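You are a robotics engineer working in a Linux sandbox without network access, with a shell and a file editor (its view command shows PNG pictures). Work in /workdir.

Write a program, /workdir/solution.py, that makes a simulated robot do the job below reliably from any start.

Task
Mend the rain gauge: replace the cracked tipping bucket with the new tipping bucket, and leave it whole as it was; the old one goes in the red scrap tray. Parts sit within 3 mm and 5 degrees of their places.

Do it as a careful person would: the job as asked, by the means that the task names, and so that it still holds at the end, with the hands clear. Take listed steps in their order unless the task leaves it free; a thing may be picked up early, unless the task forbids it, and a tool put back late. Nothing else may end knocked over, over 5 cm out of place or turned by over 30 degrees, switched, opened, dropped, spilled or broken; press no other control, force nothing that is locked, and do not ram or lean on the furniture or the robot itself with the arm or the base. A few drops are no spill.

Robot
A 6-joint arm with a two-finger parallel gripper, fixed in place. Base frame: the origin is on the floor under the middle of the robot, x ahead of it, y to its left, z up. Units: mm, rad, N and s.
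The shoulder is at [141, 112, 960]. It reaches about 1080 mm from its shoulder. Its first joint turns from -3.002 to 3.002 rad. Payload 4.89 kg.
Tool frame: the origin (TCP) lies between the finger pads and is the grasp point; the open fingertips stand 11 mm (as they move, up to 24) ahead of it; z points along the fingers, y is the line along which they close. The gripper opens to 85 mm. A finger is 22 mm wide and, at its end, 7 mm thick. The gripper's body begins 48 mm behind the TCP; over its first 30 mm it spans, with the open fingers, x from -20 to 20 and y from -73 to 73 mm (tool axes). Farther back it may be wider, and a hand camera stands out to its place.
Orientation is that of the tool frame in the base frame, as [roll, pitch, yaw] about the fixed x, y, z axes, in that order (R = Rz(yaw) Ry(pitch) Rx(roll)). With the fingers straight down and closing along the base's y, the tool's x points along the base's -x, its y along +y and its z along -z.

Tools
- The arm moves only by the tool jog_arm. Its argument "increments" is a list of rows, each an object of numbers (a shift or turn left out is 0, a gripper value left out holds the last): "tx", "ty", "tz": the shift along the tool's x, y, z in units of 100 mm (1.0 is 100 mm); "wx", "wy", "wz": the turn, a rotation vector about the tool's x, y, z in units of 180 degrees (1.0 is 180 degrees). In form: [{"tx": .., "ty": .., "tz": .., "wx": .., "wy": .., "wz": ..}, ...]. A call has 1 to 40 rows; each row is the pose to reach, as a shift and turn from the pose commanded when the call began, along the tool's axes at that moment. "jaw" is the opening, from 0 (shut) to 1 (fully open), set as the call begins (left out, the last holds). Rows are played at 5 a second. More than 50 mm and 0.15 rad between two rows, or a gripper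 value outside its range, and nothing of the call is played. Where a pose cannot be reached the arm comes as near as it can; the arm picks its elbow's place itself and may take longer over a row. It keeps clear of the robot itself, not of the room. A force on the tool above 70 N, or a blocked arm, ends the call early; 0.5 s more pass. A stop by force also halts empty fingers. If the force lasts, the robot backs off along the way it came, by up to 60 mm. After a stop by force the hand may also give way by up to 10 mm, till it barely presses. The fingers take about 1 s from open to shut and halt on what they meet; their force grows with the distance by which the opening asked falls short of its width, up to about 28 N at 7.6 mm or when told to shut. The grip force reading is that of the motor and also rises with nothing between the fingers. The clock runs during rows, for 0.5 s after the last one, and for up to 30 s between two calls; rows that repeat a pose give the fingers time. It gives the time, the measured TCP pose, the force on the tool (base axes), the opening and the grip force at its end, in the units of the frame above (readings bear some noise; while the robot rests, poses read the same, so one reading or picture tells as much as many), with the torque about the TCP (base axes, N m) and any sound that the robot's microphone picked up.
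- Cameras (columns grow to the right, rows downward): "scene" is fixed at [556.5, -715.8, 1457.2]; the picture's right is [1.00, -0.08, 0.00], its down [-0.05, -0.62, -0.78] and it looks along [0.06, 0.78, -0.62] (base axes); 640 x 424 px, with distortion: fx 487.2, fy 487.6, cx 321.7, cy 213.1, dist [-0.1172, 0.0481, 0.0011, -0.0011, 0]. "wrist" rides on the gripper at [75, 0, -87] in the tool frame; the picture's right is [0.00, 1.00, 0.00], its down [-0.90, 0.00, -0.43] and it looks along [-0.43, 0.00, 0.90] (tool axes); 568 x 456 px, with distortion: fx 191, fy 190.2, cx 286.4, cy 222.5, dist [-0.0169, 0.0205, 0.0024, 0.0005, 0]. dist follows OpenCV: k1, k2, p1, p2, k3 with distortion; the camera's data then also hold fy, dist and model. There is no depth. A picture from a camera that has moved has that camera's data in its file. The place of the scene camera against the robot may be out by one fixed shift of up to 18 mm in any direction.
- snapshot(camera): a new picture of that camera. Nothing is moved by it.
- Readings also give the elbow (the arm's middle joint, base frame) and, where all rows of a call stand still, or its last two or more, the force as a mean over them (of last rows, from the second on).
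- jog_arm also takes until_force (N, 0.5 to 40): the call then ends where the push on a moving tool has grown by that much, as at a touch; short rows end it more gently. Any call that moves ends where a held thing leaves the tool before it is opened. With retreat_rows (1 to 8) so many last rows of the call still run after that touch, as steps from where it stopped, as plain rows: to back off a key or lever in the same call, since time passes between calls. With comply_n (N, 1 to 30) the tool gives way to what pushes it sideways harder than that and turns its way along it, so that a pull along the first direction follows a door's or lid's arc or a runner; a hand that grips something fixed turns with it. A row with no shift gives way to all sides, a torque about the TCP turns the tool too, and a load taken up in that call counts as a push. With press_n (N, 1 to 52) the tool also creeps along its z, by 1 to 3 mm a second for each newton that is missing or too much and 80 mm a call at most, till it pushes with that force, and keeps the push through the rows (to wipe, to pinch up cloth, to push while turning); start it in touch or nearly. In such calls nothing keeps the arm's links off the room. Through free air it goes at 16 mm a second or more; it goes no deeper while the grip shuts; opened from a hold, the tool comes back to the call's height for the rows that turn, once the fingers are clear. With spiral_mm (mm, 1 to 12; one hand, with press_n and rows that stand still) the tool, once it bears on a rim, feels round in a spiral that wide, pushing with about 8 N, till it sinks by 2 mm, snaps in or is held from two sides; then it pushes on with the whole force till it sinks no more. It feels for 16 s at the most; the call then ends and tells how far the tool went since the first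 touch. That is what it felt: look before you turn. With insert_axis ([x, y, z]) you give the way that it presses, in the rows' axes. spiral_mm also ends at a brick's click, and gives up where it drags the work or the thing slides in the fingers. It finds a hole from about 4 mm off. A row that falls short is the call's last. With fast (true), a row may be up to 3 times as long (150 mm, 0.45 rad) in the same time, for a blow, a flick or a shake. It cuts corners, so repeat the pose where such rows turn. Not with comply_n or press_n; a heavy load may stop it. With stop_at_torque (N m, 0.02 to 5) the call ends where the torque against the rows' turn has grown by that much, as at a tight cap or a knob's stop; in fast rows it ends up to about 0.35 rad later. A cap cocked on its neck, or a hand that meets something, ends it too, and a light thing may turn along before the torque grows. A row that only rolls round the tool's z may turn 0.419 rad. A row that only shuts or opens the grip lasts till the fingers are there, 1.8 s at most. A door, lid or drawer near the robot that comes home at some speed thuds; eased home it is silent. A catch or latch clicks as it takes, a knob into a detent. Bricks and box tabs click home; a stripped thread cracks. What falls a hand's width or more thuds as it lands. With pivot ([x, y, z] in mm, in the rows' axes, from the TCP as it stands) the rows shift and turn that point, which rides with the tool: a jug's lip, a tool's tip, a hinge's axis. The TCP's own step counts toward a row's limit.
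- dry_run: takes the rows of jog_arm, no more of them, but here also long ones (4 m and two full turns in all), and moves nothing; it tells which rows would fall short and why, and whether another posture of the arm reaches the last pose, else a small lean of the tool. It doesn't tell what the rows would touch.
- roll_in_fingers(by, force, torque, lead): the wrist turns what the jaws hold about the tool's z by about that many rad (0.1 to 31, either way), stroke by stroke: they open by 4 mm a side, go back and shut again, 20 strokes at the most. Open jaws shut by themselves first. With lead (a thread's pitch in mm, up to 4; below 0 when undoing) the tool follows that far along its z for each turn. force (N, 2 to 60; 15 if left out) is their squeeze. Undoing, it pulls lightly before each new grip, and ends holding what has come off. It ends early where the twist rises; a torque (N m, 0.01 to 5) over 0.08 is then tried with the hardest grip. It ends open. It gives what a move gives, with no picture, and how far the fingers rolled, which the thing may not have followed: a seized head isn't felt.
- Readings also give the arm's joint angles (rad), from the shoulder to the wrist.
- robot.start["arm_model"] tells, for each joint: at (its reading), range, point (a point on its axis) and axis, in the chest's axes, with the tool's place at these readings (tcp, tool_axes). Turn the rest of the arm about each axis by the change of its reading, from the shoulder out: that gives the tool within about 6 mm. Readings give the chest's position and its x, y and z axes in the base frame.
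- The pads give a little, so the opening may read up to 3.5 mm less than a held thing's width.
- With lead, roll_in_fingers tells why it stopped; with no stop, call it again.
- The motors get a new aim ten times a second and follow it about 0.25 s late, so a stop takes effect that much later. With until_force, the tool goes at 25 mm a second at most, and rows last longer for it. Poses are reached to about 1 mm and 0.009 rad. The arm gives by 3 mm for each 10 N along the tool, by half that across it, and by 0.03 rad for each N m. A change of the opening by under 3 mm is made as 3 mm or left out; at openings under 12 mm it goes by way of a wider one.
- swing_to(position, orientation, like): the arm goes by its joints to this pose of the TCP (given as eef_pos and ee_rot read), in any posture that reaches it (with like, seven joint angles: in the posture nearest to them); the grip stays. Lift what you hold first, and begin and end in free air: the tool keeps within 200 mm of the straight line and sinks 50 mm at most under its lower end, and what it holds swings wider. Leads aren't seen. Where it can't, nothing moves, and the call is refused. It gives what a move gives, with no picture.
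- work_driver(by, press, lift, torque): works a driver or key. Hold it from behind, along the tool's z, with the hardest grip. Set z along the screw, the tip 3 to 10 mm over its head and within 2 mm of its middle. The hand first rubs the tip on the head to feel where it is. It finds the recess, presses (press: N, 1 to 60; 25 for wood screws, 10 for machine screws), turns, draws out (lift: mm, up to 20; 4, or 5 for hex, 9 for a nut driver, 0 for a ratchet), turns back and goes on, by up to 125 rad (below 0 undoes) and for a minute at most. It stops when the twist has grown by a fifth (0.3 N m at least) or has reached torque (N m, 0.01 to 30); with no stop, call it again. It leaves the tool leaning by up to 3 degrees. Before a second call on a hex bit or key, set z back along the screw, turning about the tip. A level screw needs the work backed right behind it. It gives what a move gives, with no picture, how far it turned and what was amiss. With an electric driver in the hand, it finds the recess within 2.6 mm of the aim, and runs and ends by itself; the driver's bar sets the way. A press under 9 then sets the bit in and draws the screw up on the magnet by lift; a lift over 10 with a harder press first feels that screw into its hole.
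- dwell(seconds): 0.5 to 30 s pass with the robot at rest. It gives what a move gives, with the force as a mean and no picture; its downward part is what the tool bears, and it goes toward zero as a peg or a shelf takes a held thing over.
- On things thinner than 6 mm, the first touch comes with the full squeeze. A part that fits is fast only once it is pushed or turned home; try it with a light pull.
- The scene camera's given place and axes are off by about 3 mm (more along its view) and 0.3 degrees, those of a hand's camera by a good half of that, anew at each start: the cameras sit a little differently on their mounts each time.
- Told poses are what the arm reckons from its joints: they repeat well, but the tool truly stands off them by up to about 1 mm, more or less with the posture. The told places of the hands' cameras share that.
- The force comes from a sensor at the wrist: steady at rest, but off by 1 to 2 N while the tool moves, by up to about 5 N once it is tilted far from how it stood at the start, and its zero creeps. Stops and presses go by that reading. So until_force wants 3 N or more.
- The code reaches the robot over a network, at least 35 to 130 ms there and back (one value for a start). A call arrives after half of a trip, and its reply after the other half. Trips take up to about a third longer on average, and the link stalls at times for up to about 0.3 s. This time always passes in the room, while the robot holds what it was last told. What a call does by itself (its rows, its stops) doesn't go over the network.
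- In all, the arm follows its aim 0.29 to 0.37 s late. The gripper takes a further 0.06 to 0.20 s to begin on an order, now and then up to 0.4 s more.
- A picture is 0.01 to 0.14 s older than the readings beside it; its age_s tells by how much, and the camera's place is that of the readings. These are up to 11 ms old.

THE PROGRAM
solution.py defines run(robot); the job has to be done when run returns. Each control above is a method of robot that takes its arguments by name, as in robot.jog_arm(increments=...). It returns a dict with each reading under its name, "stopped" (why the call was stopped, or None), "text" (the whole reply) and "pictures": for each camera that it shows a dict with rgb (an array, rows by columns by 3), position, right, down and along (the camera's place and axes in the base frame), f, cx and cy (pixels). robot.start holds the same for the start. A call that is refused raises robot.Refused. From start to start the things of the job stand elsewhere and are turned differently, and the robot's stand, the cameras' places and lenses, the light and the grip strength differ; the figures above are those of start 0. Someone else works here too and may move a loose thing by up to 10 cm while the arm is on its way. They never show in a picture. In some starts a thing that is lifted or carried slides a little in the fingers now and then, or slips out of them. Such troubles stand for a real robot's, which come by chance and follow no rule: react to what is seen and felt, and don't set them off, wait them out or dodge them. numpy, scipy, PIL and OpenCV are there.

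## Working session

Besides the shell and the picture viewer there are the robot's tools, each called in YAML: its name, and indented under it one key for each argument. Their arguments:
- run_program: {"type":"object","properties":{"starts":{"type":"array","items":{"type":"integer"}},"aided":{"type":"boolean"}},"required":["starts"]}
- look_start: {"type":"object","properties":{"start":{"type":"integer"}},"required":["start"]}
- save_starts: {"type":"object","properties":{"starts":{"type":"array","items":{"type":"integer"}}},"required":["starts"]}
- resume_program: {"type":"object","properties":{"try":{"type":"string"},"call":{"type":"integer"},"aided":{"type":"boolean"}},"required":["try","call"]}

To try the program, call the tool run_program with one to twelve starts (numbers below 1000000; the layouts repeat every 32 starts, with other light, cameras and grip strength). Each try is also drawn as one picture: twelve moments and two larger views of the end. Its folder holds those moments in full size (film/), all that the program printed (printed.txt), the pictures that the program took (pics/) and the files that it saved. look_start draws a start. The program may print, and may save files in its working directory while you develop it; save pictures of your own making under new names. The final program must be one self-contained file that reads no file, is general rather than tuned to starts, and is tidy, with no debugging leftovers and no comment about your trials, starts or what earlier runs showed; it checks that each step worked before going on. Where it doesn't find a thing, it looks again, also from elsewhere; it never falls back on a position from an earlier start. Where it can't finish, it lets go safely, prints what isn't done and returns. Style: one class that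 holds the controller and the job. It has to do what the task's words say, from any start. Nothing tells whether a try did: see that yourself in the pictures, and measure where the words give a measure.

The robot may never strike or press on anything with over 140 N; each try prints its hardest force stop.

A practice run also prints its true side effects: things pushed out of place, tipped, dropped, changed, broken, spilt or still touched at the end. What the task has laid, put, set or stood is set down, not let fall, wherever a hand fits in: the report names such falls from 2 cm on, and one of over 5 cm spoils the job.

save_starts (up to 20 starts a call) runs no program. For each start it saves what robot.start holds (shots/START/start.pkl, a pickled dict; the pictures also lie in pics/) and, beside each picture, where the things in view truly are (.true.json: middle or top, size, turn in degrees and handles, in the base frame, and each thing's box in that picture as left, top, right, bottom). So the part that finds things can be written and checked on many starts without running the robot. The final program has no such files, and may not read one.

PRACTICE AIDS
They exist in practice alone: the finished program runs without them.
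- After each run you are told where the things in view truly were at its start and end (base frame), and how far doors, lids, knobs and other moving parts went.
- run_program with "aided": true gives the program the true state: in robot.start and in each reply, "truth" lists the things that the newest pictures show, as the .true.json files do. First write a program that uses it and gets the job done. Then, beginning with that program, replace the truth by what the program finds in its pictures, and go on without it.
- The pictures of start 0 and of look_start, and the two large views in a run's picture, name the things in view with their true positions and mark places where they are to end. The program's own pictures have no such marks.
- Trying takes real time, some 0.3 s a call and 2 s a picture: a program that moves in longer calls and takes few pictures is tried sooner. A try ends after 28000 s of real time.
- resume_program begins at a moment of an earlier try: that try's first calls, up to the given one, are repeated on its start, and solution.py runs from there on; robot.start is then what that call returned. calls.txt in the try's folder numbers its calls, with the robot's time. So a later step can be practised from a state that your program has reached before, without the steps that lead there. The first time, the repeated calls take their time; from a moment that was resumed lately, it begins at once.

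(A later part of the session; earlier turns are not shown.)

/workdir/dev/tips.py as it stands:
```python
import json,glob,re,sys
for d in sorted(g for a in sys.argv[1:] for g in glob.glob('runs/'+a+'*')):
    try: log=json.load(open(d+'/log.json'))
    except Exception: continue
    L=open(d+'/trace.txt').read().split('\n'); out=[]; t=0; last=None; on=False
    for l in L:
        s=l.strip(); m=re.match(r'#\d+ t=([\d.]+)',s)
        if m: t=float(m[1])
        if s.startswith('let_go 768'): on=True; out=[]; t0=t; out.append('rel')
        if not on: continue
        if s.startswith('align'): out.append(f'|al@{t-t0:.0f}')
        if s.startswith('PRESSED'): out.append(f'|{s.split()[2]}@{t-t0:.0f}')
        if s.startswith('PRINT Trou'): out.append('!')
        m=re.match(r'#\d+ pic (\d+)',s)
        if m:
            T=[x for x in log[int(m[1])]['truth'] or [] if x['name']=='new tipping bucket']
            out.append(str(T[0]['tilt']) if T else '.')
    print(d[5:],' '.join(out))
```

```bash
cd /workdir && cat dev/vision.py
```

```text
"""Mend the rain gauge.

The funnel cover and the pivot clip are pulled off and stood on the board, the cracked bucket is
set down in the scrap tray, the new bucket is laid in the notches, and clip and cover are pressed
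home again. Things are found by fitting the outlines of their shapes to the wrist camera's
pictures. Poses are 4x4 matrices in the base frame; lengths are in mm and angles in rad.
"""
from collections import Counter, namedtuple
from itertools import product
from types import SimpleNamespace

import cv2
import numpy as np
from numpy.linalg import inv, norm
from scipy.ndimage import gaussian_filter1d, map_coordinates
from scipy.spatial.transform import Rotation


# ---------------------------------------------------------------- poses and solids

def frame(shift=(0, 0, 0), turn=(0, 0, 0)):
    pose = np.eye(4)
    pose[:3, :3] = cv2.Rodrigues(np.array(turn, float))[0]
    pose[:3, 3] = shift
    return pose


HALF_TURN = frame(turn=(0, 0, np.pi))


def level(xy, z, yaw):
    return frame((xy[0], xy[1], z), (0, 0, yaw))


def raised(pose, by):
    return frame((0, 0, by)) @ pose


def apply(pose, points):
    return np.asarray(points) @ pose[:3, :3].T + pose[:3, 3]


def turn_of(pose):
    return Rotation.from_matrix(pose[:3, :3]).as_rotvec()


def lean_of(axis):
    """The least turn that takes a plumb line to this unit vector's line."""
    x, y, z = axis * np.copysign(1, axis[2])
    return np.array([-y, x, 0]) / np.sinc(np.arccos(min(z, 1)) / np.pi)


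def yaw_of(pose):
    x, y = (frame(turn=-lean_of(pose[:3, 2])) @ pose)[:2, 0]
    return np.arctan2(y, x)


def wrap(angle):
    return (angle + np.pi) % (2 * np.pi) - np.pi


def apart(a, b):
    """Distance and angle between two poses."""
    return norm(a[:3, 3] - b[:3, 3]), norm(turn_of(inv(a) @ b))


def twin_near(pose, other):
    """A pose or its half-turned twin, whichever is turned more like the other pose."""
    return min(pose, pose @ HALF_TURN, key=lambda twin: apart(twin, other)[1])


def alike(pose, other, distance, angle):
    """Whether two poses agree, give or take a half turn."""
    return np.less(apart(twin_near(pose, other), other), (distance, angle)).all()


def laid(pose, corners, z):
    """A solid's pose, tipped onto the side that faces down most and set on a floor at height z."""
    middle = apply(pose, corners.mean(0))
    pose = frame(middle, -lean_of(pose[:3, abs(pose[2, :3]).argmax()])) @ frame(-middle) @ pose
    return raised(pose, z - apply(pose, corners)[:, 2].min())


def box(xs, ys, zs):
    return np.array(list(product(xs, ys, zs)), float)


def prism(profile, ys):
    return np.array([(x, y, z) for x, z in profile for y in ys], float)


def hand_solids(width):
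    """The gripper in the tool frame, as far as the wrist camera sees it."""
    half = width / 2
    tip = np.sqrt(57.2 ** 2 - (half - 5) ** 2) - 32.2
    solids = [box((-40, 24), (-75, 75), (-46, -70))]
    for side in (-1, 1):
        links = [box((-11.5, 11.5), (half, half + 7.5), (tip, tip - 38)),
                 box((-8, 8), (half + 6, half + 16), (tip - 12, tip - 38)),
                 box((-14, 14), (half + 6, half + 34), (tip - 30, tip - 58)),
                 np.r_[box((-20, 20), (half + 1, half + 15), (tip - 37, tip - 48)),
                       box((-20, 20), (6, 20), (-58, -66))]]
        solids += [link * (1, side, 1) for link in links]
    return solids


# ---------------------------------------------------------------- the bench and the kit

BOARD_Z = 738.0
BOARD_SIZE = np.array([820.0, 360.0])

# Shapes are unions of convex solids, with the origin under the middle of the thing. The cover is
# known by its dark mouth and the base by its drain slits.
MOUTH = [box((-59.8, 59.8), (-24.8, 24.8), (80,))]
SLITS = [box((x - 1, x + 1), (-13, 13), (22,)) for x in (-51, -47, -43, -39, 39, 43, 47, 51)]
LEG = [(-7.2, 0), (7.2, 0), (8, 3), (8, 41.6), (-8, 41.6), (-8, 3)]
BRIDGE = ([box((-8, 8), (-23, 23), (35.2, 41.6))]
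          + [prism(LEG, (19.8 * side, 23 * side)) for side in (-1, 1)]
          + [box((-8, 8), (13.8 * side, 22 * side), (16.5, 19.5)) for side in (-1, 1)])
WALL = [(-36, 0), (36, 0), (36, 3.5), (3, 23), (-3, 23), (-36, 3.5)]
BUCKET = ([box((-36, 36), (-12, 12), (0, 1)), box((-0.75, 0.75), (-12, 12), (0, 23))]
          + [prism(WALL, (10.5 * side, 12 * side)) for side in (-1, 1)])
PAN = [box((-65, 65), (-45, 45), (0, 30))]
PLATE = [box((-85, 85), (-45, 45), (0, 15))]

# Weights of red, green and blue that make a thing stand out from what is behind it.
DARK, LIGHT = (-0.33, -0.33, -0.33), (0.33, 0.33, 0.33)
RED, BLUE, YELLOW = (1, -1, 0), (-1.8, 0, 1.5), (0, 1.5, -1.5)

BASE, COVER, CLIP = 'gauge base', 'funnel cover', 'pivot clip'
OLD, NEW, TRAY = 'cracked bucket', 'new bucket', 'scrap tray'

# A way to take a fallen part: the axis along which the fingers close, the width there, the point at
# which they aim, how far the TCP stays behind it, and the part's tilts that allow this.
Pinch = namedtuple('Pinch', 'across width aim back tilts', defaults=[8, (0, np.pi)])
COVER_PINCHES = [Pinch(1, 54, (0, 0, 40)), Pinch(2, 80, (0, 0, 40))]
CLIP_PINCHES = [Pinch(1, 46, (0, 0, 20), 12), Pinch(0, 16, (0, 0, 20)), Pinch(2, 6.4, (0, 0, 38.4))]
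BUCKET_PINCHES = [Pinch(1, 24, (0, 0, 8), 27.5, (0, 1)), Pinch(1, 24, (20, 0, 6), 21),
                  Pinch(1, 24, (-20, 0, 6), 21), Pinch(0, 72, (0, 0, 8), 8, (0.8, 2.3))]

# proof: the share of the outline that a picture must confirm; home: height of a part's foot over
# the board when it sits in the gauge; hover: how far over that it is still free of its guides;
# grip: height of the TCP over the foot; hub: height of the point about which it rocks in its seat.
THINGS = {
    BASE: SimpleNamespace(shape=SLITS, colour=DARK, proof=0.55, size=(170, 90, 38)),
    TRAY: SimpleNamespace(shape=PAN, colour=RED, size=(130, 90, 30)),
    COVER: SimpleNamespace(shape=MOUTH, colour=DARK, proof=0.55, size=(124, 54, 80),
                           home=16.4, hover=12, grip=58, hub=40, pinches=COVER_PINCHES),
    CLIP: SimpleNamespace(shape=BRIDGE, colour=BLUE, proof=0.6, size=(16, 46, 42),
                          home=22, hover=20, grip=32, hub=20, pinches=CLIP_PINCHES),
    OLD: SimpleNamespace(shape=BUCKET, colour=YELLOW, proof=0.6, size=(72, 24, 23),
                         home=30, hover=14, grip=35.5, hub=8, pinches=BUCKET_PINCHES),
    NEW: SimpleNamespace(shape=BUCKET, colour=DARK, proof=0.45, size=(72, 24, 23),
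                         home=30, hover=14, grip=35.5, hub=8, pinches=BUCKET_PINCHES),
}

# A fallen cover is known by the bright side, end or rim that it turns up; lie is its pose under
# that face, but for the way in which its mouth points.
FACES = [SimpleNamespace(shape=[box((-x, x), (-y, y), (z,))], colour=LIGHT, proof=0.7,
                         lie=frame((0, 0, z / 2), turn) @ frame((0, 0, -40)))
         for x, y, z, turn in ((62, 40, 54, (np.pi / 2, 0, 0)), (40, 27, 124, (0, np.pi / 2, 0)),
                               (62, 27, 80, (0, 0, 0)))]
OVERTURNED = frame((0, 0, 80), (np.pi, 0, 0))


def bulk(name):
    """The corners of a convex solid that holds a thing."""
    x, y, z = THINGS[name].size
    if name in (COVER, BASE):
        return box((-x / 2, x / 2), (-y / 2, y / 2), (0, z))
    return np.concatenate(THINGS[name].shape)


def centre_of(solids):
    return np.concatenate(solids).mean(0)


# ---------------------------------------------------------------- pictures

def make_view(picture, mount=np.eye(4)):
    """A picture with its camera; mount corrects the camera's told pose."""
    told = frame(picture['position'])
    told[:3, :3] = np.array([picture['right'], picture['down'], picture['along']]).T
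    rgb = picture['rgb'].astype(np.float32)
    return SimpleNamespace(
        rgb=rgb, told=told, camera=told @ mount, hidden=np.zeros(rgb.shape[:2], bool),
        focus=np.array([picture['f'], picture.get('fy', picture['f'])]),
        centre=np.array([picture['cx'], picture['cy']]) - 0.5, dist=picture.get('dist', [0] * 5))


def project(view, points, camera=None):
    camera = view.camera if camera is None else camera
    local = (points - camera[:3, 3]) @ camera[:3, :3]
    x, y = (np.clip(local[..., k] / np.maximum(local[..., 2], 1), -2.5, 2.5) for k in (0, 1))
    k1, k2, p1, p2, k3 = view.dist
    r = x * x + y * y
    gain = 1 + r * (k1 + r * (k2 + r * k3))
    bent = np.stack([x * gain + 2 * p1 * x * y + p2 * (r + 2 * x * x),
                     y * gain + 2 * p2 * x * y + p1 * (r + 2 * y * y)], -1)
    return bent * view.focus + view.centre


def ground(view, pixels, z):
    """Where the rays through these pixels meet the level plane at height z."""
    flat = (np.asarray(pixels) - view.centre) / view.focus
    rays = np.concatenate([flat, np.ones_like(flat[..., :1])], -1) @ view.camera[:3, :3].T
    return view.camera[:3, 3] + rays * (z - view.camera[2, 3]) / np.minimum(rays[..., 2:], -1e-3)


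def paint(view, solids, pose, grow=0):
    """The pixels that these solids cover."""
    mask = np.zeros(view.hidden.shape, np.uint8)
    for solid in solids:
        hull = cv2.convexHull(np.float32(project(view, apply(pose, solid))))
        cv2.fillConvexPoly(mask, np.int32(np.round(hull * 8)), 1, shift=3)
    return cv2.dilate(mask, np.ones((2 * grow + 1,) * 2, np.uint8)) > 0


def grid(half, step, yaw=0.0):
    """The points of a square raster, in axes that are turned by yaw."""
    ticks = np.arange(-(half // step), half // step + 1) * step
    return np.stack(np.meshgrid(ticks, ticks), -1) @ frame(turn=(0, 0, yaw))[:2, :2]


def from_above(view, xy, z):
    """The logarithm of the colours seen at these points of a level plane, and which are seen."""
    u, v = np.float32(np.moveaxis(project(view, np.dstack([xy, np.full(xy.shape[:2], z)])), -1, 0))
    seen = cv2.remap(np.float32(~view.hidden), u, v, cv2.INTER_LINEAR) > 0.99
    return np.log(cv2.remap(view.rgb, u, v, cv2.INTER_LINEAR) + 10), seen


def scan(view, name, z, around, half, yaws):
    """Search a level plane for the dark openings of the cover or the base: pose and score."""
    shape, step, band = THINGS[name].shape, *((2.0, 3.0) if name == COVER else (1.0, 2.0))
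    xy = grid(half + 70, step) + around
    colours, seen = from_above(view, xy, z + shape[0][0, 2])
    light = np.where(seen, colours.mean(2), np.median(colours)).astype(np.float32)
    best = (None, -np.inf)
    for yaw in yaws:
        local = grid(70, step, yaw)
        depth = np.max([np.min(np.ptp(hole[:, :2], axis=0) / 2 - abs(local - hole[:, :2].mean(0)), -1)
                        for hole in shape], 0)
        inner = np.clip(depth / step + 0.5, 0, 1)
        outer = np.clip((depth + band) / step + 0.5, 0, 1) - inner
        x, y = local[..., 0], local[..., 1]
        ends = abs(x) - abs(y) > 35 if name == COVER else np.ones_like(x, bool)
        sectors = [m for m in (ends & (x > 0), ends & (x < 0), ~ends & (y > 0), ~ends & (y < 0)) if m.any()]
        lip = inner * (depth < 2.5 * band)
        contrasts = [cv2.filter2D(light, -1, outer * m / (outer * m).sum() - lip * m / (lip * m).sum() / 2
                                  - inner / inner.sum() / 2) for m in sectors]
        score = (np.min(contrasts, 0) + np.mean(contrasts, 0)) / 2 * seen
        peak = np.unravel_index(score.argmax(), score.shape)
        if score[peak] > best[1]:
            best = (level(xy[peak], z, yaw), score[peak])
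    return best


def find_board(views, gauge):
    """The pose of the grey board under the gauge, from its contrast with the wooden bench."""
    step = 4.0
    xy = grid(800, step)
    ring = abs(norm(xy, axis=2) - 145) < 45
    inside = outside = np.zeros(ring.shape, np.float32)
    for view in views:
        colours, seen = from_above(view, xy + gauge, BOARD_Z)
        light, warmth = colours.mean(2), colours[..., 0] - colours[..., 2]
        counts, lights, warmths = np.histogram2d(light[seen & ring], warmth[seen & ring], (40, 60),
                                                 ((3.5, 5.6), (-0.6, 0.9)))
        i, j = np.unravel_index(cv2.GaussianBlur(counts, (0, 0), 1.5).argmax(), counts.shape)
        light, warmth = light - lights[i:i + 2].mean(), warmth - warmths[j:j + 2].mean()
        grey = np.float32(seen & (abs(light) < 0.3) & (abs(warmth) < 0.12))
        wood = np.float32(seen & (warmth > 0.25) & (light > -0.3))
        inside = inside + grey - 2 * wood - np.float32(seen & (light < -0.6)) / 2
        outside = outside + wood - grey
    middle = len(xy) // 2
    holds_gauge = (abs(xy) < BOARD_SIZE / 2 - 30).all(2)
    best = (None, -np.inf)
    for degrees in range(180):
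        spin = cv2.getRotationMatrix2D((middle, middle), degrees, 1)
        score = 0
        for evidence, margin in ((inside - outside, 0), (outside, 40)):
            window = tuple(int(side / step) | 1 for side in BOARD_SIZE + margin)
            score = score + cv2.boxFilter(cv2.warpAffine(evidence, spin, ring.shape), -1, window,
                                          normalize=False, borderType=cv2.BORDER_CONSTANT)
        peak = np.unravel_index(np.where(holds_gauge, score, -np.inf).argmax(), score.shape)
        if score[peak] > best[1]:
            best = (level(gauge, BOARD_Z, np.radians(degrees)) @ frame((*xy[peak], 0)), score[peak])
    return best[0]


def outline(view, solids, pose):
    """Visible points on a shape's outline (in its own frame) and their normals in the picture."""
    hulls, points, normals, owners = [], [np.zeros((0, 3))], [np.zeros((0, 2))], []
    for owner, solid in enumerate(solids):
        pixels = project(view, apply(pose, solid))
        starts = cv2.convexHull(np.float32(pixels), returnPoints=False)[:, 0]
        ends = np.roll(starts, -1)
        sides = pixels[ends] - pixels[starts]
        lengths = np.maximum(norm(sides, axis=1), 1e-6)
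        outward = sides[:, ::-1] * (1, -1) / lengths[:, None]
        outward *= np.sign(((pixels[starts] - pixels.mean(0)) * outward).sum())
        hulls.append((outward, (outward * pixels[starts]).sum(1)))
        for start, end, length, normal in zip(starts, ends, lengths, outward):
            if length > 1:
                count = int(np.clip((length - 1) / 2, 1, 200))
                along = 0.5 + (np.arange(count)[:, None] - (count - 1) / 2) * (length - 1) / count / length
                points.append(solid[start] + along * (solid[end] - solid[start]))
                normals.append(np.tile(normal, (len(along), 1)))
                owners += [owner] * len(along)
    points, normals = np.concatenate(points), np.concatenate(normals)
    pixels = project(view, apply(pose, points))
    keep = ((pixels > 4) & (pixels < np.array(view.hidden.shape[::-1]) - 5)).all(1)
    keep[keep] = ~view.hidden[tuple(np.int32(pixels[keep, ::-1] + 0.5).T)]
    for (owner, (outward, limits)), step in product(enumerate(hulls), (0.5, 1.5)):
        keep &= (np.array(owners) == owner) | (((pixels + step * normals) @ outward.T - limits).max(1) > 0)
    return points[keep], normals[keep]


def find_edges(image, pixels, normals, reach):
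    """Along each normal, how far off the image falls most steeply, and how steeply."""
    offsets = np.arange(-reach - 2, reach + 2.01, 0.25)
    profiles = 0
    for aside in (-0.8, 0, 0.8):
        line = (pixels + aside * normals[:, ::-1] * (-1, 1))[:, None] + offsets[:, None] * normals[:, None]
        profiles = profiles + map_coordinates(image, [line[..., 1], line[..., 0]], order=1, mode='nearest') / 3
    falls = -4 * gaussian_filter1d(profiles, 2.6, axis=1, order=1, mode='nearest')
    peaks = (falls >= np.roll(falls, 1, 1)) & (falls >= np.roll(falls, -1, 1)) & (abs(offsets) <= reach)
    merit = peaks * falls * np.exp(-0.5 * (offsets / (1.5 * reach)) ** 2)
    rows, best = np.arange(len(pixels)), np.clip(merit.argmax(1), 1, len(offsets) - 2)
    before, at, after = (falls[rows, best + k] for k in (-1, 0, 1))
    fraction = np.clip((before - after) / 2 / np.minimum(before - 2 * at + after, -1e-6), -0.5, 0.5)
    return offsets[best] + fraction / 4, np.where(merit[rows, best] > 0, at, 0)


def fit_shape(views, solids, colour, pose, spread, mount_spread=(0,) * 6, reaches=(6, 4, 3, 2, 1.5, 1.5), slack=0.8):
    """Move a shape until its outline lies on the edges in all views.

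    spread and mount_spread are the expected errors (three shifts, three turns) of the pose and
    of the camera's mount; the last unknown is how much blur swells the outline. The result holds
    the pose, the mount's correction, and the least share of the outline that a view confirms
    to within slack pixels.
    """
    scale = np.maximum(np.r_[spread, mount_spread, 0.5], 1e-6)
    images = [view.rgb @ np.float32(colour) for view in views]
    state = np.zeros(13)

    def unpack(state):
        change = state * scale
        return pose @ frame(change[:3], change[3:6]), frame(change[6:9], change[9:12]), change[12]

    def misses(state):
        placed, mount, swell = unpack(state)
        return [(project(view, apply(placed, points), view.camera @ mount) * normals).sum(1) + swell - edges
                for view, points, normals, edges, _ in marks]

    for reach in reaches:
        placed, mount, swell = unpack(state)
        marks = []
        for view, image in zip(views, images):
            points, normals = outline(view, solids, placed)
            pixels = project(view, apply(placed, points), view.camera @ mount) + swell * normals
            offsets, falls = find_edges(image, pixels, normals, reach)
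            marks.append((view, points, normals, (pixels * normals).sum(1) + offsets, np.clip(falls / 4 - 1, 0, 1)))
        trust = np.concatenate([mark[4] for mark in marks])
        miss = np.concatenate(misses(state))
        slopes = np.stack([(np.concatenate(misses(state + nudge)) - miss) * 1e4 for nudge in np.eye(13) / 1e4], 1)
        miss -= slopes @ state
        for _ in range(6):
            weights = trust / 2 / (1 + (3 * (miss + slopes @ state) / reach) ** 2) ** 2
            state = -np.linalg.solve(slopes.T @ (slopes * weights[:, None]) + np.eye(13), slopes.T @ (weights * miss))
    support = min(((abs(miss) < slack) & (mark[4] > 0.5)).sum() / max(len(miss), 25)
                  for miss, mark in zip(misses(state), marks))
    placed, mount, _ = unpack(state)
    return SimpleNamespace(pose=placed, mount=mount, support=support)


def find_patches(view, thing, board):
    """Masks of a thing's colour on the board, whose grey serves as the white balance."""
    colour = thing.colour
    pixels = np.stack(np.meshgrid(*map(np.arange, view.hidden.shape[::-1])), -1)
    off_board, beyond = ((abs(apply(inv(board), ground(view, pixels, z))[..., :2]) - BOARD_SIZE / 2).max(2)
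                         for z in (BOARD_Z, BOARD_Z + thing.shape[0][0, 2] * (len(thing.shape) == 1)))
    bare = (off_board < -20) & ~view.hidden
    if not bare.any():
        return []
    rgb = cv2.GaussianBlur(view.rgb, (0, 0), 0.7) * 128 / np.median(view.rgb[bare], axis=0)
    if colour == DARK:
        masks = [(rgb.max(2) < limit) & (np.ptp(rgb, axis=2) < 20) & (beyond < 0) for limit in (60, 90)]
    elif colour == LIGHT:
        masks = [(rgb.min(2) > limit) & (beyond < 20) for limit in (150, 175)]
    else:
        tinted = rgb @ colour / (rgb.mean(2) + 15) > {RED: 0.5, BLUE: 0.2, YELLOW: 0.3}[colour]
        masks = [tinted & (beyond < (-5 if colour == YELLOW else 40))]
    patches = []
    for mask in masks:
        mask = cv2.morphologyEx(np.uint8(mask & ~view.hidden), cv2.MORPH_CLOSE, np.ones((3, 3), np.uint8))
        for contour in cv2.findContours(mask, cv2.RETR_EXTERNAL, cv2.CHAIN_APPROX_NONE)[0]:
            in_picture = contour.min() > 0 and (contour < np.array(mask.shape[::-1]) - 1).all()
            if in_picture and cv2.contourArea(contour) > 60:
                patches.append(cv2.drawContours(np.zeros_like(mask), [contour], 0, 1, -1) > 0)
    return patches


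def centroid(mask):
    moments = cv2.moments(mask.view(np.uint8))
    return np.array([moments['m10'], moments['m01']]) / max(moments['m00'], 1)


def triangulate(views, pixels):
    """The point nearest to the rays through one pixel of each view."""
    rays = [ground(view, pixel, BOARD_Z) - view.camera[:3, 3] for view, pixel in zip(views, pixels)]
    across = [np.eye(3) - np.outer(ray, ray) / (ray @ ray) for ray in rays]
    return np.linalg.solve(sum(across), sum(a @ view.camera[:3, 3] for a, view in zip(across, views)))


def crop(view, patch):
    """The part of a view and of a patch's mask that surrounds the patch."""
    left, top, width, height = cv2.boundingRect(patch.view(np.uint8))
    corner = np.maximum((left - 30, top - 30), 0)
    window = np.s_[corner[1]:top + height + 30, corner[0]:left + width + 30]
    part = SimpleNamespace(**vars(view))
    part.rgb, part.hidden, part.centre = view.rgb[window], view.hidden[window], view.centre - corner
    return part, patch[window].copy()


def match_patches(views, patches, solids, turns, z=None):
    """Lay a shape on one patch in each view, in each of these turns: a list of (overlap, pose).

    A single view needs the height z at which the shape stands.
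    """
    def middle(masks):
        pixels = [centroid(mask) for mask in masks]
        return triangulate(views, pixels) if z is None else ground(views[0], pixels[0], z + centre[2])

    views, patches = zip(*map(crop, views, patches))
    centre = centre_of(solids)
    target = middle(patches)
    matches = []
    for turn in turns:
        pose = frame(target, turn) @ frame(-centre)
        for _ in range(5):
            wholes = [paint(view, solids, pose) for view in views]
            shown = [whole & ~view.hidden for whole, view in zip(wholes, views)]
            if not all(0.3 < mask.sum() / patch.sum() < 4 for mask, patch in zip(shown, patches)):
                break
            shift = target - middle(shown)
            pose = frame(shift) @ pose
            if norm(shift) < 1:
                break
        overlaps = [(mask & patch).sum() / max((mask | patch).sum(), 0.7 * whole.sum())
                    for whole, mask, patch in zip(wholes, shown, patches)]
        matches.append((np.mean(overlaps), pose))
    return sorted(matches, key=lambda match: -match[0])


def likely_patches(view, thing, board, point):
    """The patches that are of about a thing's size, each with its place; the nearest to a point first."""
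    centre, found = centre_of(thing.shape), []
    for patch in find_patches(view, thing, board):
        place = ground(view, centroid(patch), BOARD_Z + centre[2] + 5)
        ratio = patch.sum() / max(paint(view, thing.shape, frame(place - centre)).sum(), 1)
        if 0.3 < ratio < 3:
            found.append((norm(place[:2] - point[:2]) + 20 * abs(np.log(ratio)), patch, place))
    return [item[1:] for item in sorted(found, key=lambda item: item[0])]


def fit_freely(views, thing, board, point):
    """The pose of a thing that lies anyhow near this point, from several views, or None."""
    pairs = [(view, patch) for view in views for patch, place in likely_patches(view, thing, board, point)[:1]
             if norm(place[:2] - point[:2]) < 80]
    if len(pairs) < 2:
        return None
    views, patches = zip(*pairs)
    corners, centre = np.concatenate(thing.shape), centre_of(thing.shape)
    tilts = range(0, 181 if np.ptp(corners[:, 2]) else 61, 15)
    angles = [turn for turn in product(range(0, 360, 15), tilts, range(0, 180, 30)) if turn[1] % 180 or not turn[2]]
    turns, guesses = Rotation.from_euler('ZYZ', angles, degrees=True).as_rotvec(), []
    for overlap, pose in match_patches(views, patches, thing.shape, turns):
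        if overlap > 0.4 and len(guesses) < 12 and not any(alike(pose, other, 99, 0.4) for other in guesses):
            guesses.append(pose)

    def refine(guess, spread):
        axes = frame(apply(guess, centre))
        fit = fit_shape(views, [apply(inv(axes) @ guess, solid) for solid in thing.shape], thing.colour, axes,
                        spread, reaches=(8, 6, 4, 3, 2, 1.5, 1.5))
        fit.pose = fit.pose @ inv(axes) @ guess
        return fit

    fits = [refine(guess, (4, 4, 4, 0.2, 0.2, 0.2)) for guess in guesses]
    best = max(fits, key=lambda fit: fit.support, default=None)
    if best is None or best.support < thing.proof - 0.1 or norm(apply(best.pose, centre) - point) > 100:
        return None
    # Most things come to lie flat on the board, and then that pose is the surer one.
    flat = laid(best.pose, corners, BOARD_Z + corners[:, 2].min())
    if alike(flat, best.pose, 10, 0.25):
        fit = refine(flat, (3, 3, 0, 0, 0, 0.1))
        if fit.support > best.support - 0.15 or alike(flat, best.pose, 5, 0.09):
            return fit.pose
    return best.pose
```

```bash
cd /workdir && python3 dev/tips.py 025 026 027 028; cat dev/exam.py; cat dev/off.py; cat dev/pf.sh; cat dev/mont.py
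```

```text
025_start202 rel 9 9 9 9 9 9 9 9 |al@36 |clip@46 9 9 9 9 9 9 9 9 |al@86 |cover@98 9
025_start203 rel 0 0 0 0 0 0 0 0 |al@39 |clip@50 0 0 0 0 0 0 0 0 |al@85 |cover@98 0
025_start204 rel 0 0 0 0 0 0 0 0 |al@33 |clip@40 0 0 0 0 ! 0 0 0 0 0 0 0 0 0 0 0 0 0 0 |al@155 |cover@170 0
025_start205 rel 0 0 0 0 0 0 0 0 |al@39 |clip@54 0 0 0 0 0 0 0 0 |al@89 |cover@101 0
025_start206 rel 0 0 0 0 0 0 0 0 |al@37 |clip@47 0 0 0 0 0 0 0 0 |al@83 |cover@97 0
025_start207 rel 1 1 1 1 1 1 1 1 |al@45 |clip@61 8 8 8 8 8 8 8 8 |al@104 |cover@118 8
025_start208 rel 1 1 1 1 1 1 1 1 |al@36 |clip@50 1 1 1 1 1 1 1 1 |al@85 |cover@99 1
025_start209 rel 0 0 0 0 0 0 0 0 |al@40 |clip@49 0 0 0 0 0 0 0 0 |al@87 |cover@99 0
025_start210 rel 1 1 1 1 1 1 1 1 |al@34 |clip@43 1 1 1 1 1 1 1 1 |al@80 |cover@91 1
025_start211 rel 0 0 0 0 0 0 0 0 |al@37 |clip@52 0 0 0 0 0 0 0 0 |al@91 |cover@102 0
025_start212 rel 0 0 0 0 0 0 0 0 |al@35 |clip@45 0 0 0 0 0 0 0 0 |al@84 |cover@97 0
025_start213 rel 0 0 0 0 0 0 0 0 |al@38 |clip@49 0 0 0 0 0 0 0 0 |al@87 |cover@104 0
026_start214 rel 1 1 1 1 1 1 1 1 |al@36 |clip@43 1 1 1 1 1 1 1 1 |al@80 |cover@90 1
026_start215 rel 0 0 0 0 0 0 0 0 |al@36 |clip@43 0 0 0 0 0 0 0 0 |al@77 |cover@88 0
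026_start216 rel 1 1 1 1 1 1 1 1 |al@36 |clip@46 1 1 1 1 1 1 1 1 |al@82 |cover@100 1
026_start217 rel 0 0 0 0 0 0 0 0 |al@37 |clip@43 0 0 0 0 0 0 0 0 |al@78 |cover@88 0
026_start218 rel 0 0 0 0 0 0 0 0 |al@39 |clip@48 0 0 0 0 0 0 0 0 |al@85 |cover@104 0
026_start219 
026_start220 rel 0 0 0 0 0 0 0 0 |al@38 |clip@48 0 0 0 ! 0 0 0 0 0 0 0 0 0 0 0 0 |al@122 |cover@131 0
026_start221 rel 1 1 1 1 1 1 1 1 |al@35 |clip@46 1 1 1 1 1 1 1 1 |al@84 |cover@96 1
026_start222 rel 0 0 0 0 0 0 0 0 |al@38 |clip@48 0 0 0 ! 0 0 0 0 0 0 0 0 0 0 0 0 |al@124 |cover@142 1
026_start223 
026_start224 rel 0 0 0 0 0 0 0 0 |al@38 |clip@46 0 0 0 0 0 0 0 0 |al@81 |cover@92 0
026_start225 rel 0 0 0 0 0 0 0 0 |al@37 |clip@47 0 0 0 0 0 0 0 0 |al@82 |cover@95 0
027_start223 rel 0 0 0 0 0 0 0 0 |al@43 |clip@52 0 0 0 0 0 0 0 0 |al@97 |cover@111 1
027_start226 rel 1 1 1 1 1 1 1 1 |al@38 |clip@45 1 1 1 1 1 1 1 1 |al@82 |cover@94 1
027_start227 rel 0 0 0 0 0 0 0 0 |al@36 |clip@44 0 0 0 0 0 0 0 0 |al@84 |cover@98 0
027_start228 rel 0 0 0 0 0 0 0 0 |al@41 |clip@50 0 0 0 0 0 0 0 0 |al@86 |cover@104 1
027_start229 rel 0 0 0 0 0 0 0 0 |al@39 |clip@52 0 0 0 0 0 0 0 0 |al@88 |cover@104 1
027_start230 rel 0 0 0 0 0 0 0 0 |al@35 |clip@42 0 0 0 0 0 0 0 0 |al@79 |cover@93 0
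028_start231 rel 0 0 0 0 0 0 0 0 |al@39 |clip@51 9 9 9 9 9 9 9 9 |al@86 |cover@98 9
028_start232 rel 0 0 0 0 0 0 0 0 |al@35 |clip@44 0 0 0 0 0 0 0 0 |al@85 |cover@103 0
028_start233 rel 1 1 1 1 1 1 1 1 |al@36 |clip@51 1 1 1 1 1 1 1 1 |al@85 |cover@100 1
028_start234 rel 1 1 1 1 1 1 1 1 |al@38 |clip@50 1 1 1 1 1 1 1 1 |al@93 |cover@112 1
028_start235 rel 0 0 0 0 0 0 0 0 |al@39 |clip@48 0 0 0 0 0 0 0 0 |al@83 |cover@93 0
028_start236 rel 0 0 0 0 0 0 0 0 |al@36 |clip@47 0 0 0 0 0 0 0 0 |al@87 |cover@100 0
028_start237 rel 0 0 0 0 0 0 0 0 |al@38 |clip@48 1 1 1 1 1 1 1 1 |al@80 |cover@91 1
028_start238 rel 0 0 0 0 0 0 0 0 |al@38 |clip@48 0 0 0 0 0 0 0 0 |al@85 |cover@97 0
028_start239 rel 8 8 8 8 ! 8 8 8 8 8 8 8 8 8 8 8 8 8 8 8 8 8 8 8 8 |al@243 |clip@254 8 8 8 8 8 8 8 8 |al@298 |cover@311 8
028_start240 rel 0 0 0 0 0 0 0 0 |al@38 |clip@46 1 1 1 1 1 1 1 1 |al@81 |cover@93 1
028_start241 rel 8 8 8 8 8 8 8 8 |al@35 |clip@44 8 8 8 8 8 8 8 8 |al@82 |cover@98 8
028_start242 rel 0 0 0 0 0 0 0 0 |al@33 |clip@39 1 1 1 1 1 1 1 1 |al@76 |cover@90 1
from off import *
import re
def cal(d):
    m=re.search(r'MOUNT \[(.*?)\] \[(.*?)\]',open(d+'/trace.txt').read()); return frame(np.array(m[1].split(),float),np.array(m[2].split(),float)/1e3)
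def desc(P): return f"{P[:3,3]} yaw {np.degrees(yaw_of(P)):.1f} tilt {np.degrees(np.arccos(np.clip(P[2,2],-1,1))):.1f}"
def cases(d):
    log=load(d); M=cal(d); board=board_of(log); L=open(d+'/trace.txt').read().split('\n')
    for k,l in enumerate(L):
        m=re.match(r'\s*examine (\w+ \w+) \[(.*)\]',l)
        if not m: continue
        name=m[1]; pt=np.array(m[2].split(),float); idx=[]
        for l2 in L[k:]:
            if ' pic ' in l2: idx.append(int(l2.split()[-1]))
            if len(idx)==3: break
        if len(idx)<3: continue
        T=[log[i]['T'].get(TN[name]) for i in idx]; T=[t for t in T if t]
        if T: yield name,pt,idx,[view(log[i],M) for i in idx],T[0],board,[true(e,BASE) for e in log if TN[BASE] in e['T']][0]
import sys,json,glob,pickle,time
sys.path.insert(0,'/workdir/dev')
from vision import *
np.set_printoptions(precision=2,suppress=True,linewidth=200)
TN={BASE:'rain gauge base',COVER:'funnel cover',CLIP:'pivot clip',OLD:'cracked tipping bucket',NEW:'new tipping bucket',TRAY:'red scrap tray'}
def load(d):
    log=json.load(open(d+'/log.json')); fs=sorted(glob.glob(d+'/pics/*.png'))[2:]
    assert len(fs)==len(log),(d,len(fs),len(log))
    for e,f in zip(log,fs):
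        e['file']=f; e['T']={t['name']:t for t in e['truth'] or []}
        e['tool']=frame(e['pos'],Rotation.from_euler('xyz',e['rot']).as_rotvec())
    return log
def pic(f):
    p=json.load(open(f[:-4]+'.json')); p['rgb']=cv2.imread(f)[:,:,::-1].copy(); return p
def view(e,mount=np.eye(4)):
    v=make_view(pic(e['file']),mount)
    if e['cam']=='wrist': v.hidden=paint(v,hand_solids(e['width']),e['tool'],3)
    return v
def tagged(log,tag,k=0):
    m=[e for e in log if e['tag']==tag]; return m[k] if len(m)>k else None
def true(e,n):
    t=e['T'][TN.get(n,n)]; return level(t['centre'],t['foot_top_z'][0],np.radians(t['yaw']))
def err(p,t): 
    d=inv(t)@p; return np.r_[d[:3,3],np.degrees(wrap(2*yaw_of(d))/2)]
def calib(log):
    es=[tagged(log,t) for t in('side cover','high funnel cover','at funnel cover')]
    T=true(es[0],COVER)
    return fit_shape([view(e) for e in es],MOUTH,DARK,level(T[:2,3],754,yaw_of(es[2]['tool'])),[3,3,0,0,0,.03],[2,2,2,.002,.002,.002])
def board_of(log):
    for e in log:
        if 'grey kit board' in e['T']: return raised(true(e,'grey kit board'),8)
RUNS=['runs/008_start28']+sorted(glob.glob('runs/009_*'))
def calib(log):
    es=[tagged(log,t) for t in('survey','side cover','high funnel cover','at funnel cover')]
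    T=true(es[1],COVER); P0=level(T[:2,3],754,yaw_of(es[3]['tool']))
    a=fit_shape([view(e) for e in es[:3]],MOUTH,DARK,P0,[5,5,0,0,0,.05],[2.5,2.5,2.5,.003,.003,.003],reaches=(8,6,4,3,2,1.5,1.5))
    b=fit_shape([view(e,a.mount) for e in es],MOUTH,DARK,a.pose,[2,2,0,0,0,.01],[2,2,2,.002,.002,.002]); b.mount=a.mount@b.mount
    lens=np.mean([inv(e['tool'])@view(e).told for e in log if e['cam']=='wrist'],0)
    for e in log:
        if e['cam']=='wrist': e['tool']=view(e).told@inv(lens)
    return b
def overlay(v,solids,pose,box=None,sc=6,g=0.6,colour=None):
    pts,n=outline(v,solids,pose); px=project(v,apply(pose,pts))
    if box is None:
        a=project(v,apply(pose,np.concatenate(solids))); c=(a.min(0)+a.max(0))/2; h=max(np.ptp(a,axis=0))/2+10
        box=[int(c[0]-h),int(c[1]-h),int(c[0]+h),int(c[1]+h)]; sc=600/(box[2]-box[0])
    x0,y0,x1,y1=box; P=100
    im=cv2.copyMakeBorder(np.uint8(255*(v.rgb[...,::-1]/255)**g),P,P,P,P,0)[y0+P:y1+P,x0+P:x1+P]
    im=cv2.resize(im,None,fx=sc,fy=sc,interpolation=cv2.INTER_CUBIC)
    if colour is not None: off,fall=find_edges(v.rgb@np.float32(colour),px,n,1.5)
    for i,p in enumerate(px):
        q=(p+0.5-(x0,y0))*sc
        c=(0,255,0) if colour is None or (abs(off[i])<.8 and fall[i]>6) else ((0,0,255) if fall[i]<=6 else (0,255,255))
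        cv2.circle(im,(int(q[0]),int(q[1])),2,c,-1)
    return cv2.resize(im,(600,600))
def show(ims,cols=3,out='/tmp/m.png'):
    ims=list(ims)
    while len(ims)%cols: ims.append(ims[0]*0)
    cv2.imwrite(out,np.vstack([np.hstack(ims[i:i+cols]) for i in range(0,len(ims),cols)]))
# usage: pf.sh run idx... -> file names of logged pictures
d=runs/$1; shift; for i in "$@"; do ls $d/pics/*.png | sed -n "$((i+3))p"; done
import sys,cv2,numpy as np
# usage: mont.py out cols scale x0,y0,x1,y1|all files...
out,cols,sc,box=sys.argv[1],int(sys.argv[2]),float(sys.argv[3]),sys.argv[4]
g=1.0
fs=sys.argv[5:]
if fs[0].startswith('g='): g=float(fs[0][2:]); fs=fs[1:]
ims=[]
for f in fs:
    im=cv2.imread(f)
    if box!='all':
        x0,y0,x1,y1=map(int,box.split(',')); im=im[y0:y1,x0:x1]
    im=(255*(im/255.)**g).astype(np.uint8)
    im=cv2.resize(im,None,fx=sc,fy=sc,interpolation=cv2.INTER_CUBIC if sc>=1 else cv2.INTER_AREA)
    p=f.split('/'); cv2.putText(im,(p[1] if len(p)>2 else '')[-9:]+' '+p[-1][:-4],(3,14),0,0.45,(0,255,255),1); ims.append(im)
h=max(i.shape[0] for i in ims); w=max(i.shape[1] for i in ims)
ims=[cv2.copyMakeBorder(i,0,h-i.shape[0],0,w-i.shape[1],0) for i in ims]
while len(ims)%cols: ims.append(ims[0]*0)
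cv2.imwrite(out,np.vstack([np.hstack(ims[i:i+cols]) for i in range(0,len(ims),cols)]))
```

```bash
cd /workdir && for r in 025_start202 028_start239 028_start241 028_start232 028_start233; do echo == $r; awk '/install/{c++} c==1' runs/$r/trace.txt | grep -v -E '  fit|pic' | awk '/align/{on=1} on{print} /SITS/{exit}' | cut -c1-220 | head -24; done
```

```text
== 025_start202
    align <822.5,-430.7,782.0 y-139.7 t0.0>
      #90 t=168.8 <822.0,-430.8,820.0 y-140.0 t0.4v> e=[-0.03 -0.44  0.47] F=[-0.1, 0.4, -0.2] w=23.9 g=38.0  
    #91 t=171.4 <822.3,-430.6,806.9 y-139.9 t0.5v> e=[ 0.27 -0.24  1.37] F=[1.1, 1.7, 2.5] w=23.9 g=37.9  
    GAP 1.4 foot [-0.14  0.35  1.37]
    #92 t=172.5 <822.4,-430.6,807.0 y-139.9 t0.4v> e=[0.1 0.  0.1] F=[0.3, 0.4, 0.9] w=23.9 g=37.7  
    let_go 768.0
      #93 t=173.9 <822.4,-430.5,806.9 y-139.9 t0.4v> e=[0.1 0.1 0. ] F=[-0.4, 0.5, 0.6] w=33.5 g=0.1  
      #94 t=175.5 <822.6,-430.6,836.6 y-139.9 t0.4v> e=[ 0.3  0.  -0.3] F=[0.2, 0.1, -0.1] w=33.5 g=0.1  
      #95 t=176.8 <822.8,-430.8,870.5 y-139.9 t0.4v> e=[ 0.41 -0.2   0.5 ] F=[-0.1, 0.3, -0.3] w=33.5 g=0.1  
      #96 t=177.8 <822.9,-430.7,870.2 y-139.9 t0.1v> e=[ 0.39 -0.04  0.05] F=[-0.2, 0.5, -0.3] w=33.5 g=0.0  
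      #97 t=179.6 <822.9,-430.8,870.3 y-139.9 t0.1v> e=[ 0.39 -0.14  0.15] F=[-0.2, 0.3, -0.2] w=84.9 g=0.1  
    sits new bucket
      #98 t=180.7 <822.9,-430.8,870.3 y-139.9 t0.1v> e=[ 0.44 -0.07  0.3 ] F=[-0.3, 0.3, -0.2] w=84.9 g=0.1  
    SITS new bucket True <822.5,-430.7,776.0 y-139.7 t0.0> TRUE [822.0, -431.0, 779.0] z[762.0, 796.0] y-140.0 t9
== 028_start239
    align <755.0,-566.7,782.0 y46.4 t0.0>
      #92 t=185.8 <755.3,-565.4,819.0 y46.5 t0.2v> e=[-0.5   0.61 -0.02] F=[0.4, -0.8, 0.3] w=24.0 g=30.9  
      #93 t=187.2 <755.8,-565.9,819.0 y46.5 t0.2v> e=[-0.43  0.57 -0.02] F=[0.2, -0.6, 0.5] w=24.0 g=30.7  
    #94 t=189.9 <755.7,-566.6,805.3 y46.6 t0.2v> e=[-0.53 -0.13  0.28] F=[-2.0, -2.1, 1.4] w=24.0 g=30.7  
    GAP 0.3 foot [-0.45 -0.47  0.28]
    #95 t=191.1 <755.7,-566.7,805.3 y46.6 t0.2v> e=[ 0.  -0.1  0. ] F=[-0.5, -0.8, 0.7] w=24.0 g=31.0  
    let_go 768.0
      #96 t=192.8 <755.7,-566.7,805.3 y46.5 t0.2v> e=[ 0.  -0.1  0. ] F=[0.2, -0.5, 0.8] w=34.0 g=0.1  
      #97 t=194.5 <755.5,-566.7,835.1 y46.5 t0.2v> e=[-0.2 -0.1 -0.2] F=[0.0, -0.5, 0.1] w=34.0 g=0.0  
      #98 t=195.9 <755.9,-566.7,870.1 y46.5 t0.2v> e=[ 0.26 -0.07  0.1 ] F=[0.2, -0.6, -0.2] w=34.0 g=0.1  
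      #99 t=197.1 <755.9,-566.7,870.1 y46.5 t0.2v> e=[ 0.18 -0.05  0.07] F=[0.3, -0.7, 0.1] w=34.0 g=0.0  
      #100 t=199.0 <755.9,-566.7,870.1 y46.5 t0.2v> e=[ 0.18 -0.05  0.07] F=[0.5, -0.3, 0.1] w=85.2 g=0.0  
    sits new bucket
      #101 t=200.2 <755.9,-566.7,870.1 y46.5 t0.2v> e=[ 0.86 -0.05  0.1 ] F=[0.1, -0.7, 0.3] w=85.2 g=0.1  
    SITS new bucket True <755.0,-566.7,776.0 y46.4 t0.0> TRUE [755.0, -568.0, 779.0] z[763.0, 796.0] y-134.0 t8
== 028_start241
    align <317.6,737.4,782.0 y-63.8 t0.0>
      #108 t=227.2 <317.8,737.5,820.0 y-63.6 t1.2v> e=[0.18 0.2  0.12] F=[0.0, -0.3, 0.1] w=24.0 g=38.9  
    #109 t=229.8 <317.3,737.8,806.3 y-63.7 t1.1v> e=[-0.32  0.5   0.42] F=[-0.7, 1.3, 0.8] w=24.0 g=39.0  
    GAP 0.4 foot [-0.62 -0.01  0.42]
    #110 t=230.9 <317.2,737.8,806.2 y-63.6 t1.2v> e=[-0.1  0.  -0.1] F=[-0.5, 0.5, 0.6] w=24.0 g=38.7  
    let_go 768.0
      #111 t=232.4 <317.2,737.8,806.2 y-63.6 t1.2v> e=[-0.1  0.  -0.1] F=[-0.2, -0.1, 0.6] w=33.5 g=0.1  
      #112 t=234.0 <317.0,737.8,836.6 y-63.6 t1.2v> e=[-0.3  0.   0.3] F=[-0.2, 0.0, 0.1] w=33.5 g=0.0  
      #113 t=235.3 <317.3,737.8,870.2 y-63.6 t1.2v> e=[0.09 0.   0.2 ] F=[0.1, -0.2, 0.0] w=33.5 g=0.1  
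      #114 t=236.4 <317.4,737.6,870.2 y-63.6 t0.2v> e=[ 0.16 -0.2   0.14] F=[0.1, 0.2, 0.1] w=33.5 g=0.0  
      #115 t=238.3 <317.4,737.6,870.2 y-63.6 t0.2v> e=[ 0.16 -0.2   0.14] F=[0.1, 0.1, -0.1] w=85.3 g=0.0  
    sits new bucket
      #116 t=239.3 <317.3,737.6,870.2 y-63.6 t0.2v> e=[-0.29  0.17  0.2 ] F=[0.1, 0.0, 0.0] w=85.3 g=0.0  
    SITS new bucket True <317.6,737.4,776.0 y-63.8 t0.0> TRUE [318.0, 738.0, 779.0] z[763.0, 796.0] y116.0 t8
== 028_start232
    align <764.4,-439.9,782.0 y164.9 t0.0>
      #92 t=179.6 <763.8,-440.3,820.4 y165.1 t0.2v> e=[-0.14 -0.22  0.09] F=[0.0, 0.0, 0.2] w=24.0 g=38.8  
    #93 t=182.3 <763.9,-440.0,806.4 y165.1 t0.2v> e=[-0.04  0.08  0.09] F=[0.2, -0.2, 0.6] w=24.0 g=39.1  
    GAP 0.1 foot [ 0.13 -0.09  0.09]
    #94 t=183.4 <763.9,-440.0,806.4 y165.1 t0.2v> e=[0. 0. 0.] F=[0.4, -0.5, 0.3] w=24.0 g=38.7  
    let_go 768.0
      #95 t=184.8 <763.9,-440.0,806.4 y165.1 t0.2v> e=[0. 0. 0.] F=[-0.2, -0.2, 0.3] w=33.6 g=0.0  
      #96 t=186.7 <763.9,-439.9,836.1 y165.1 t0.2v> e=[ 0.   0.1 -0.3] F=[0.1, -0.2, 0.0] w=33.6 g=0.0  
      #97 t=188.1 <764.0,-439.8,870.1 y165.1 t0.2v> e=[0.1  0.17 0.1 ] F=[0.4, 0.1, -0.4] w=33.6 g=0.1  
      #98 t=189.2 <764.0,-439.8,869.9 y165.1 t0.2v> e=[ 0.07  0.12 -0.13] F=[0.1, 0.1, -0.2] w=33.6 g=0.1  
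      #99 t=191.1 <764.0,-439.8,869.9 y165.1 t0.2v> e=[ 0.07  0.12 -0.13] F=[0.3, 0.2, -0.3] w=85.2 g=0.0  
    sits new bucket
      #100 t=192.3 <764.0,-439.8,869.9 y165.1 t0.2v> e=[-0.4   0.05 -0.1 ] F=[0.2, 0.4, -0.3] w=85.2 g=0.1  
    SITS new bucket True <764.4,-439.9,776.0 y164.9 t0.0> TRUE [763.0, -440.0, 779.0] z[768.0, 791.0] y-15.0 t0
== 028_start233
    align <488.3,623.7,782.0 y-85.5 t0.0>
      #92 t=163.6 <488.1,623.5,817.0 y-85.3 t0.9v> e=[ 0.11 -0.02 -0.08] F=[0.2, -0.3, -0.1] w=24.2 g=39.7  
    #93 t=166.2 <487.9,623.4,803.3 y-85.3 t0.9v> e=[-0.09 -0.12  0.22] F=[-0.2, -0.3, 0.5] w=24.2 g=39.3  
    GAP 0.2 foot [-0.03 -0.11  0.22]
    #94 t=167.3 <487.9,623.4,803.2 y-85.3 t0.9v> e=[ 0.   0.  -0.1] F=[-0.1, -0.4, 0.4] w=24.2 g=39.7  
    let_go 768.0
      #95 t=168.5 <487.9,623.4,803.2 y-85.3 t0.9v> e=[ 0.   0.  -0.1] F=[-0.1, -0.4, 0.7] w=33.5 g=0.1  
      #96 t=170.2 <487.9,623.2,833.5 y-85.3 t0.9v> e=[ 0.  -0.2  0.2] F=[0.1, -0.2, -0.8] w=33.5 g=0.1  
      #97 t=171.4 <487.7,623.3,870.2 y-85.3 t0.9v> e=[-0.2  -0.04  0.2 ] F=[0.0, -0.5, -0.5] w=33.5 g=0.0  
      #98 t=172.4 <487.8,623.5,870.1 y-85.3 t0.3v> e=[-0.04  0.17  0.04] F=[0.2, -0.4, -0.5] w=33.5 g=0.0  
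      #99 t=174.5 <487.8,623.5,870.3 y-85.3 t0.3v> e=[-0.04  0.17  0.24] F=[0.4, -0.4, -0.4] w=85.0 g=0.1  
    sits new bucket
      #100 t=175.6 <487.8,623.5,870.3 y-85.3 t0.3v> e=[-0.51 -0.24  0.3 ] F=[0.5, -0.3, -0.4] w=85.0 g=0.1  
    SITS new bucket True <488.3,623.7,776.0 y-85.5 t0.0> TRUE [489.0, 623.0, 779.0] z[767.0, 791.0] y95.0 t1
```

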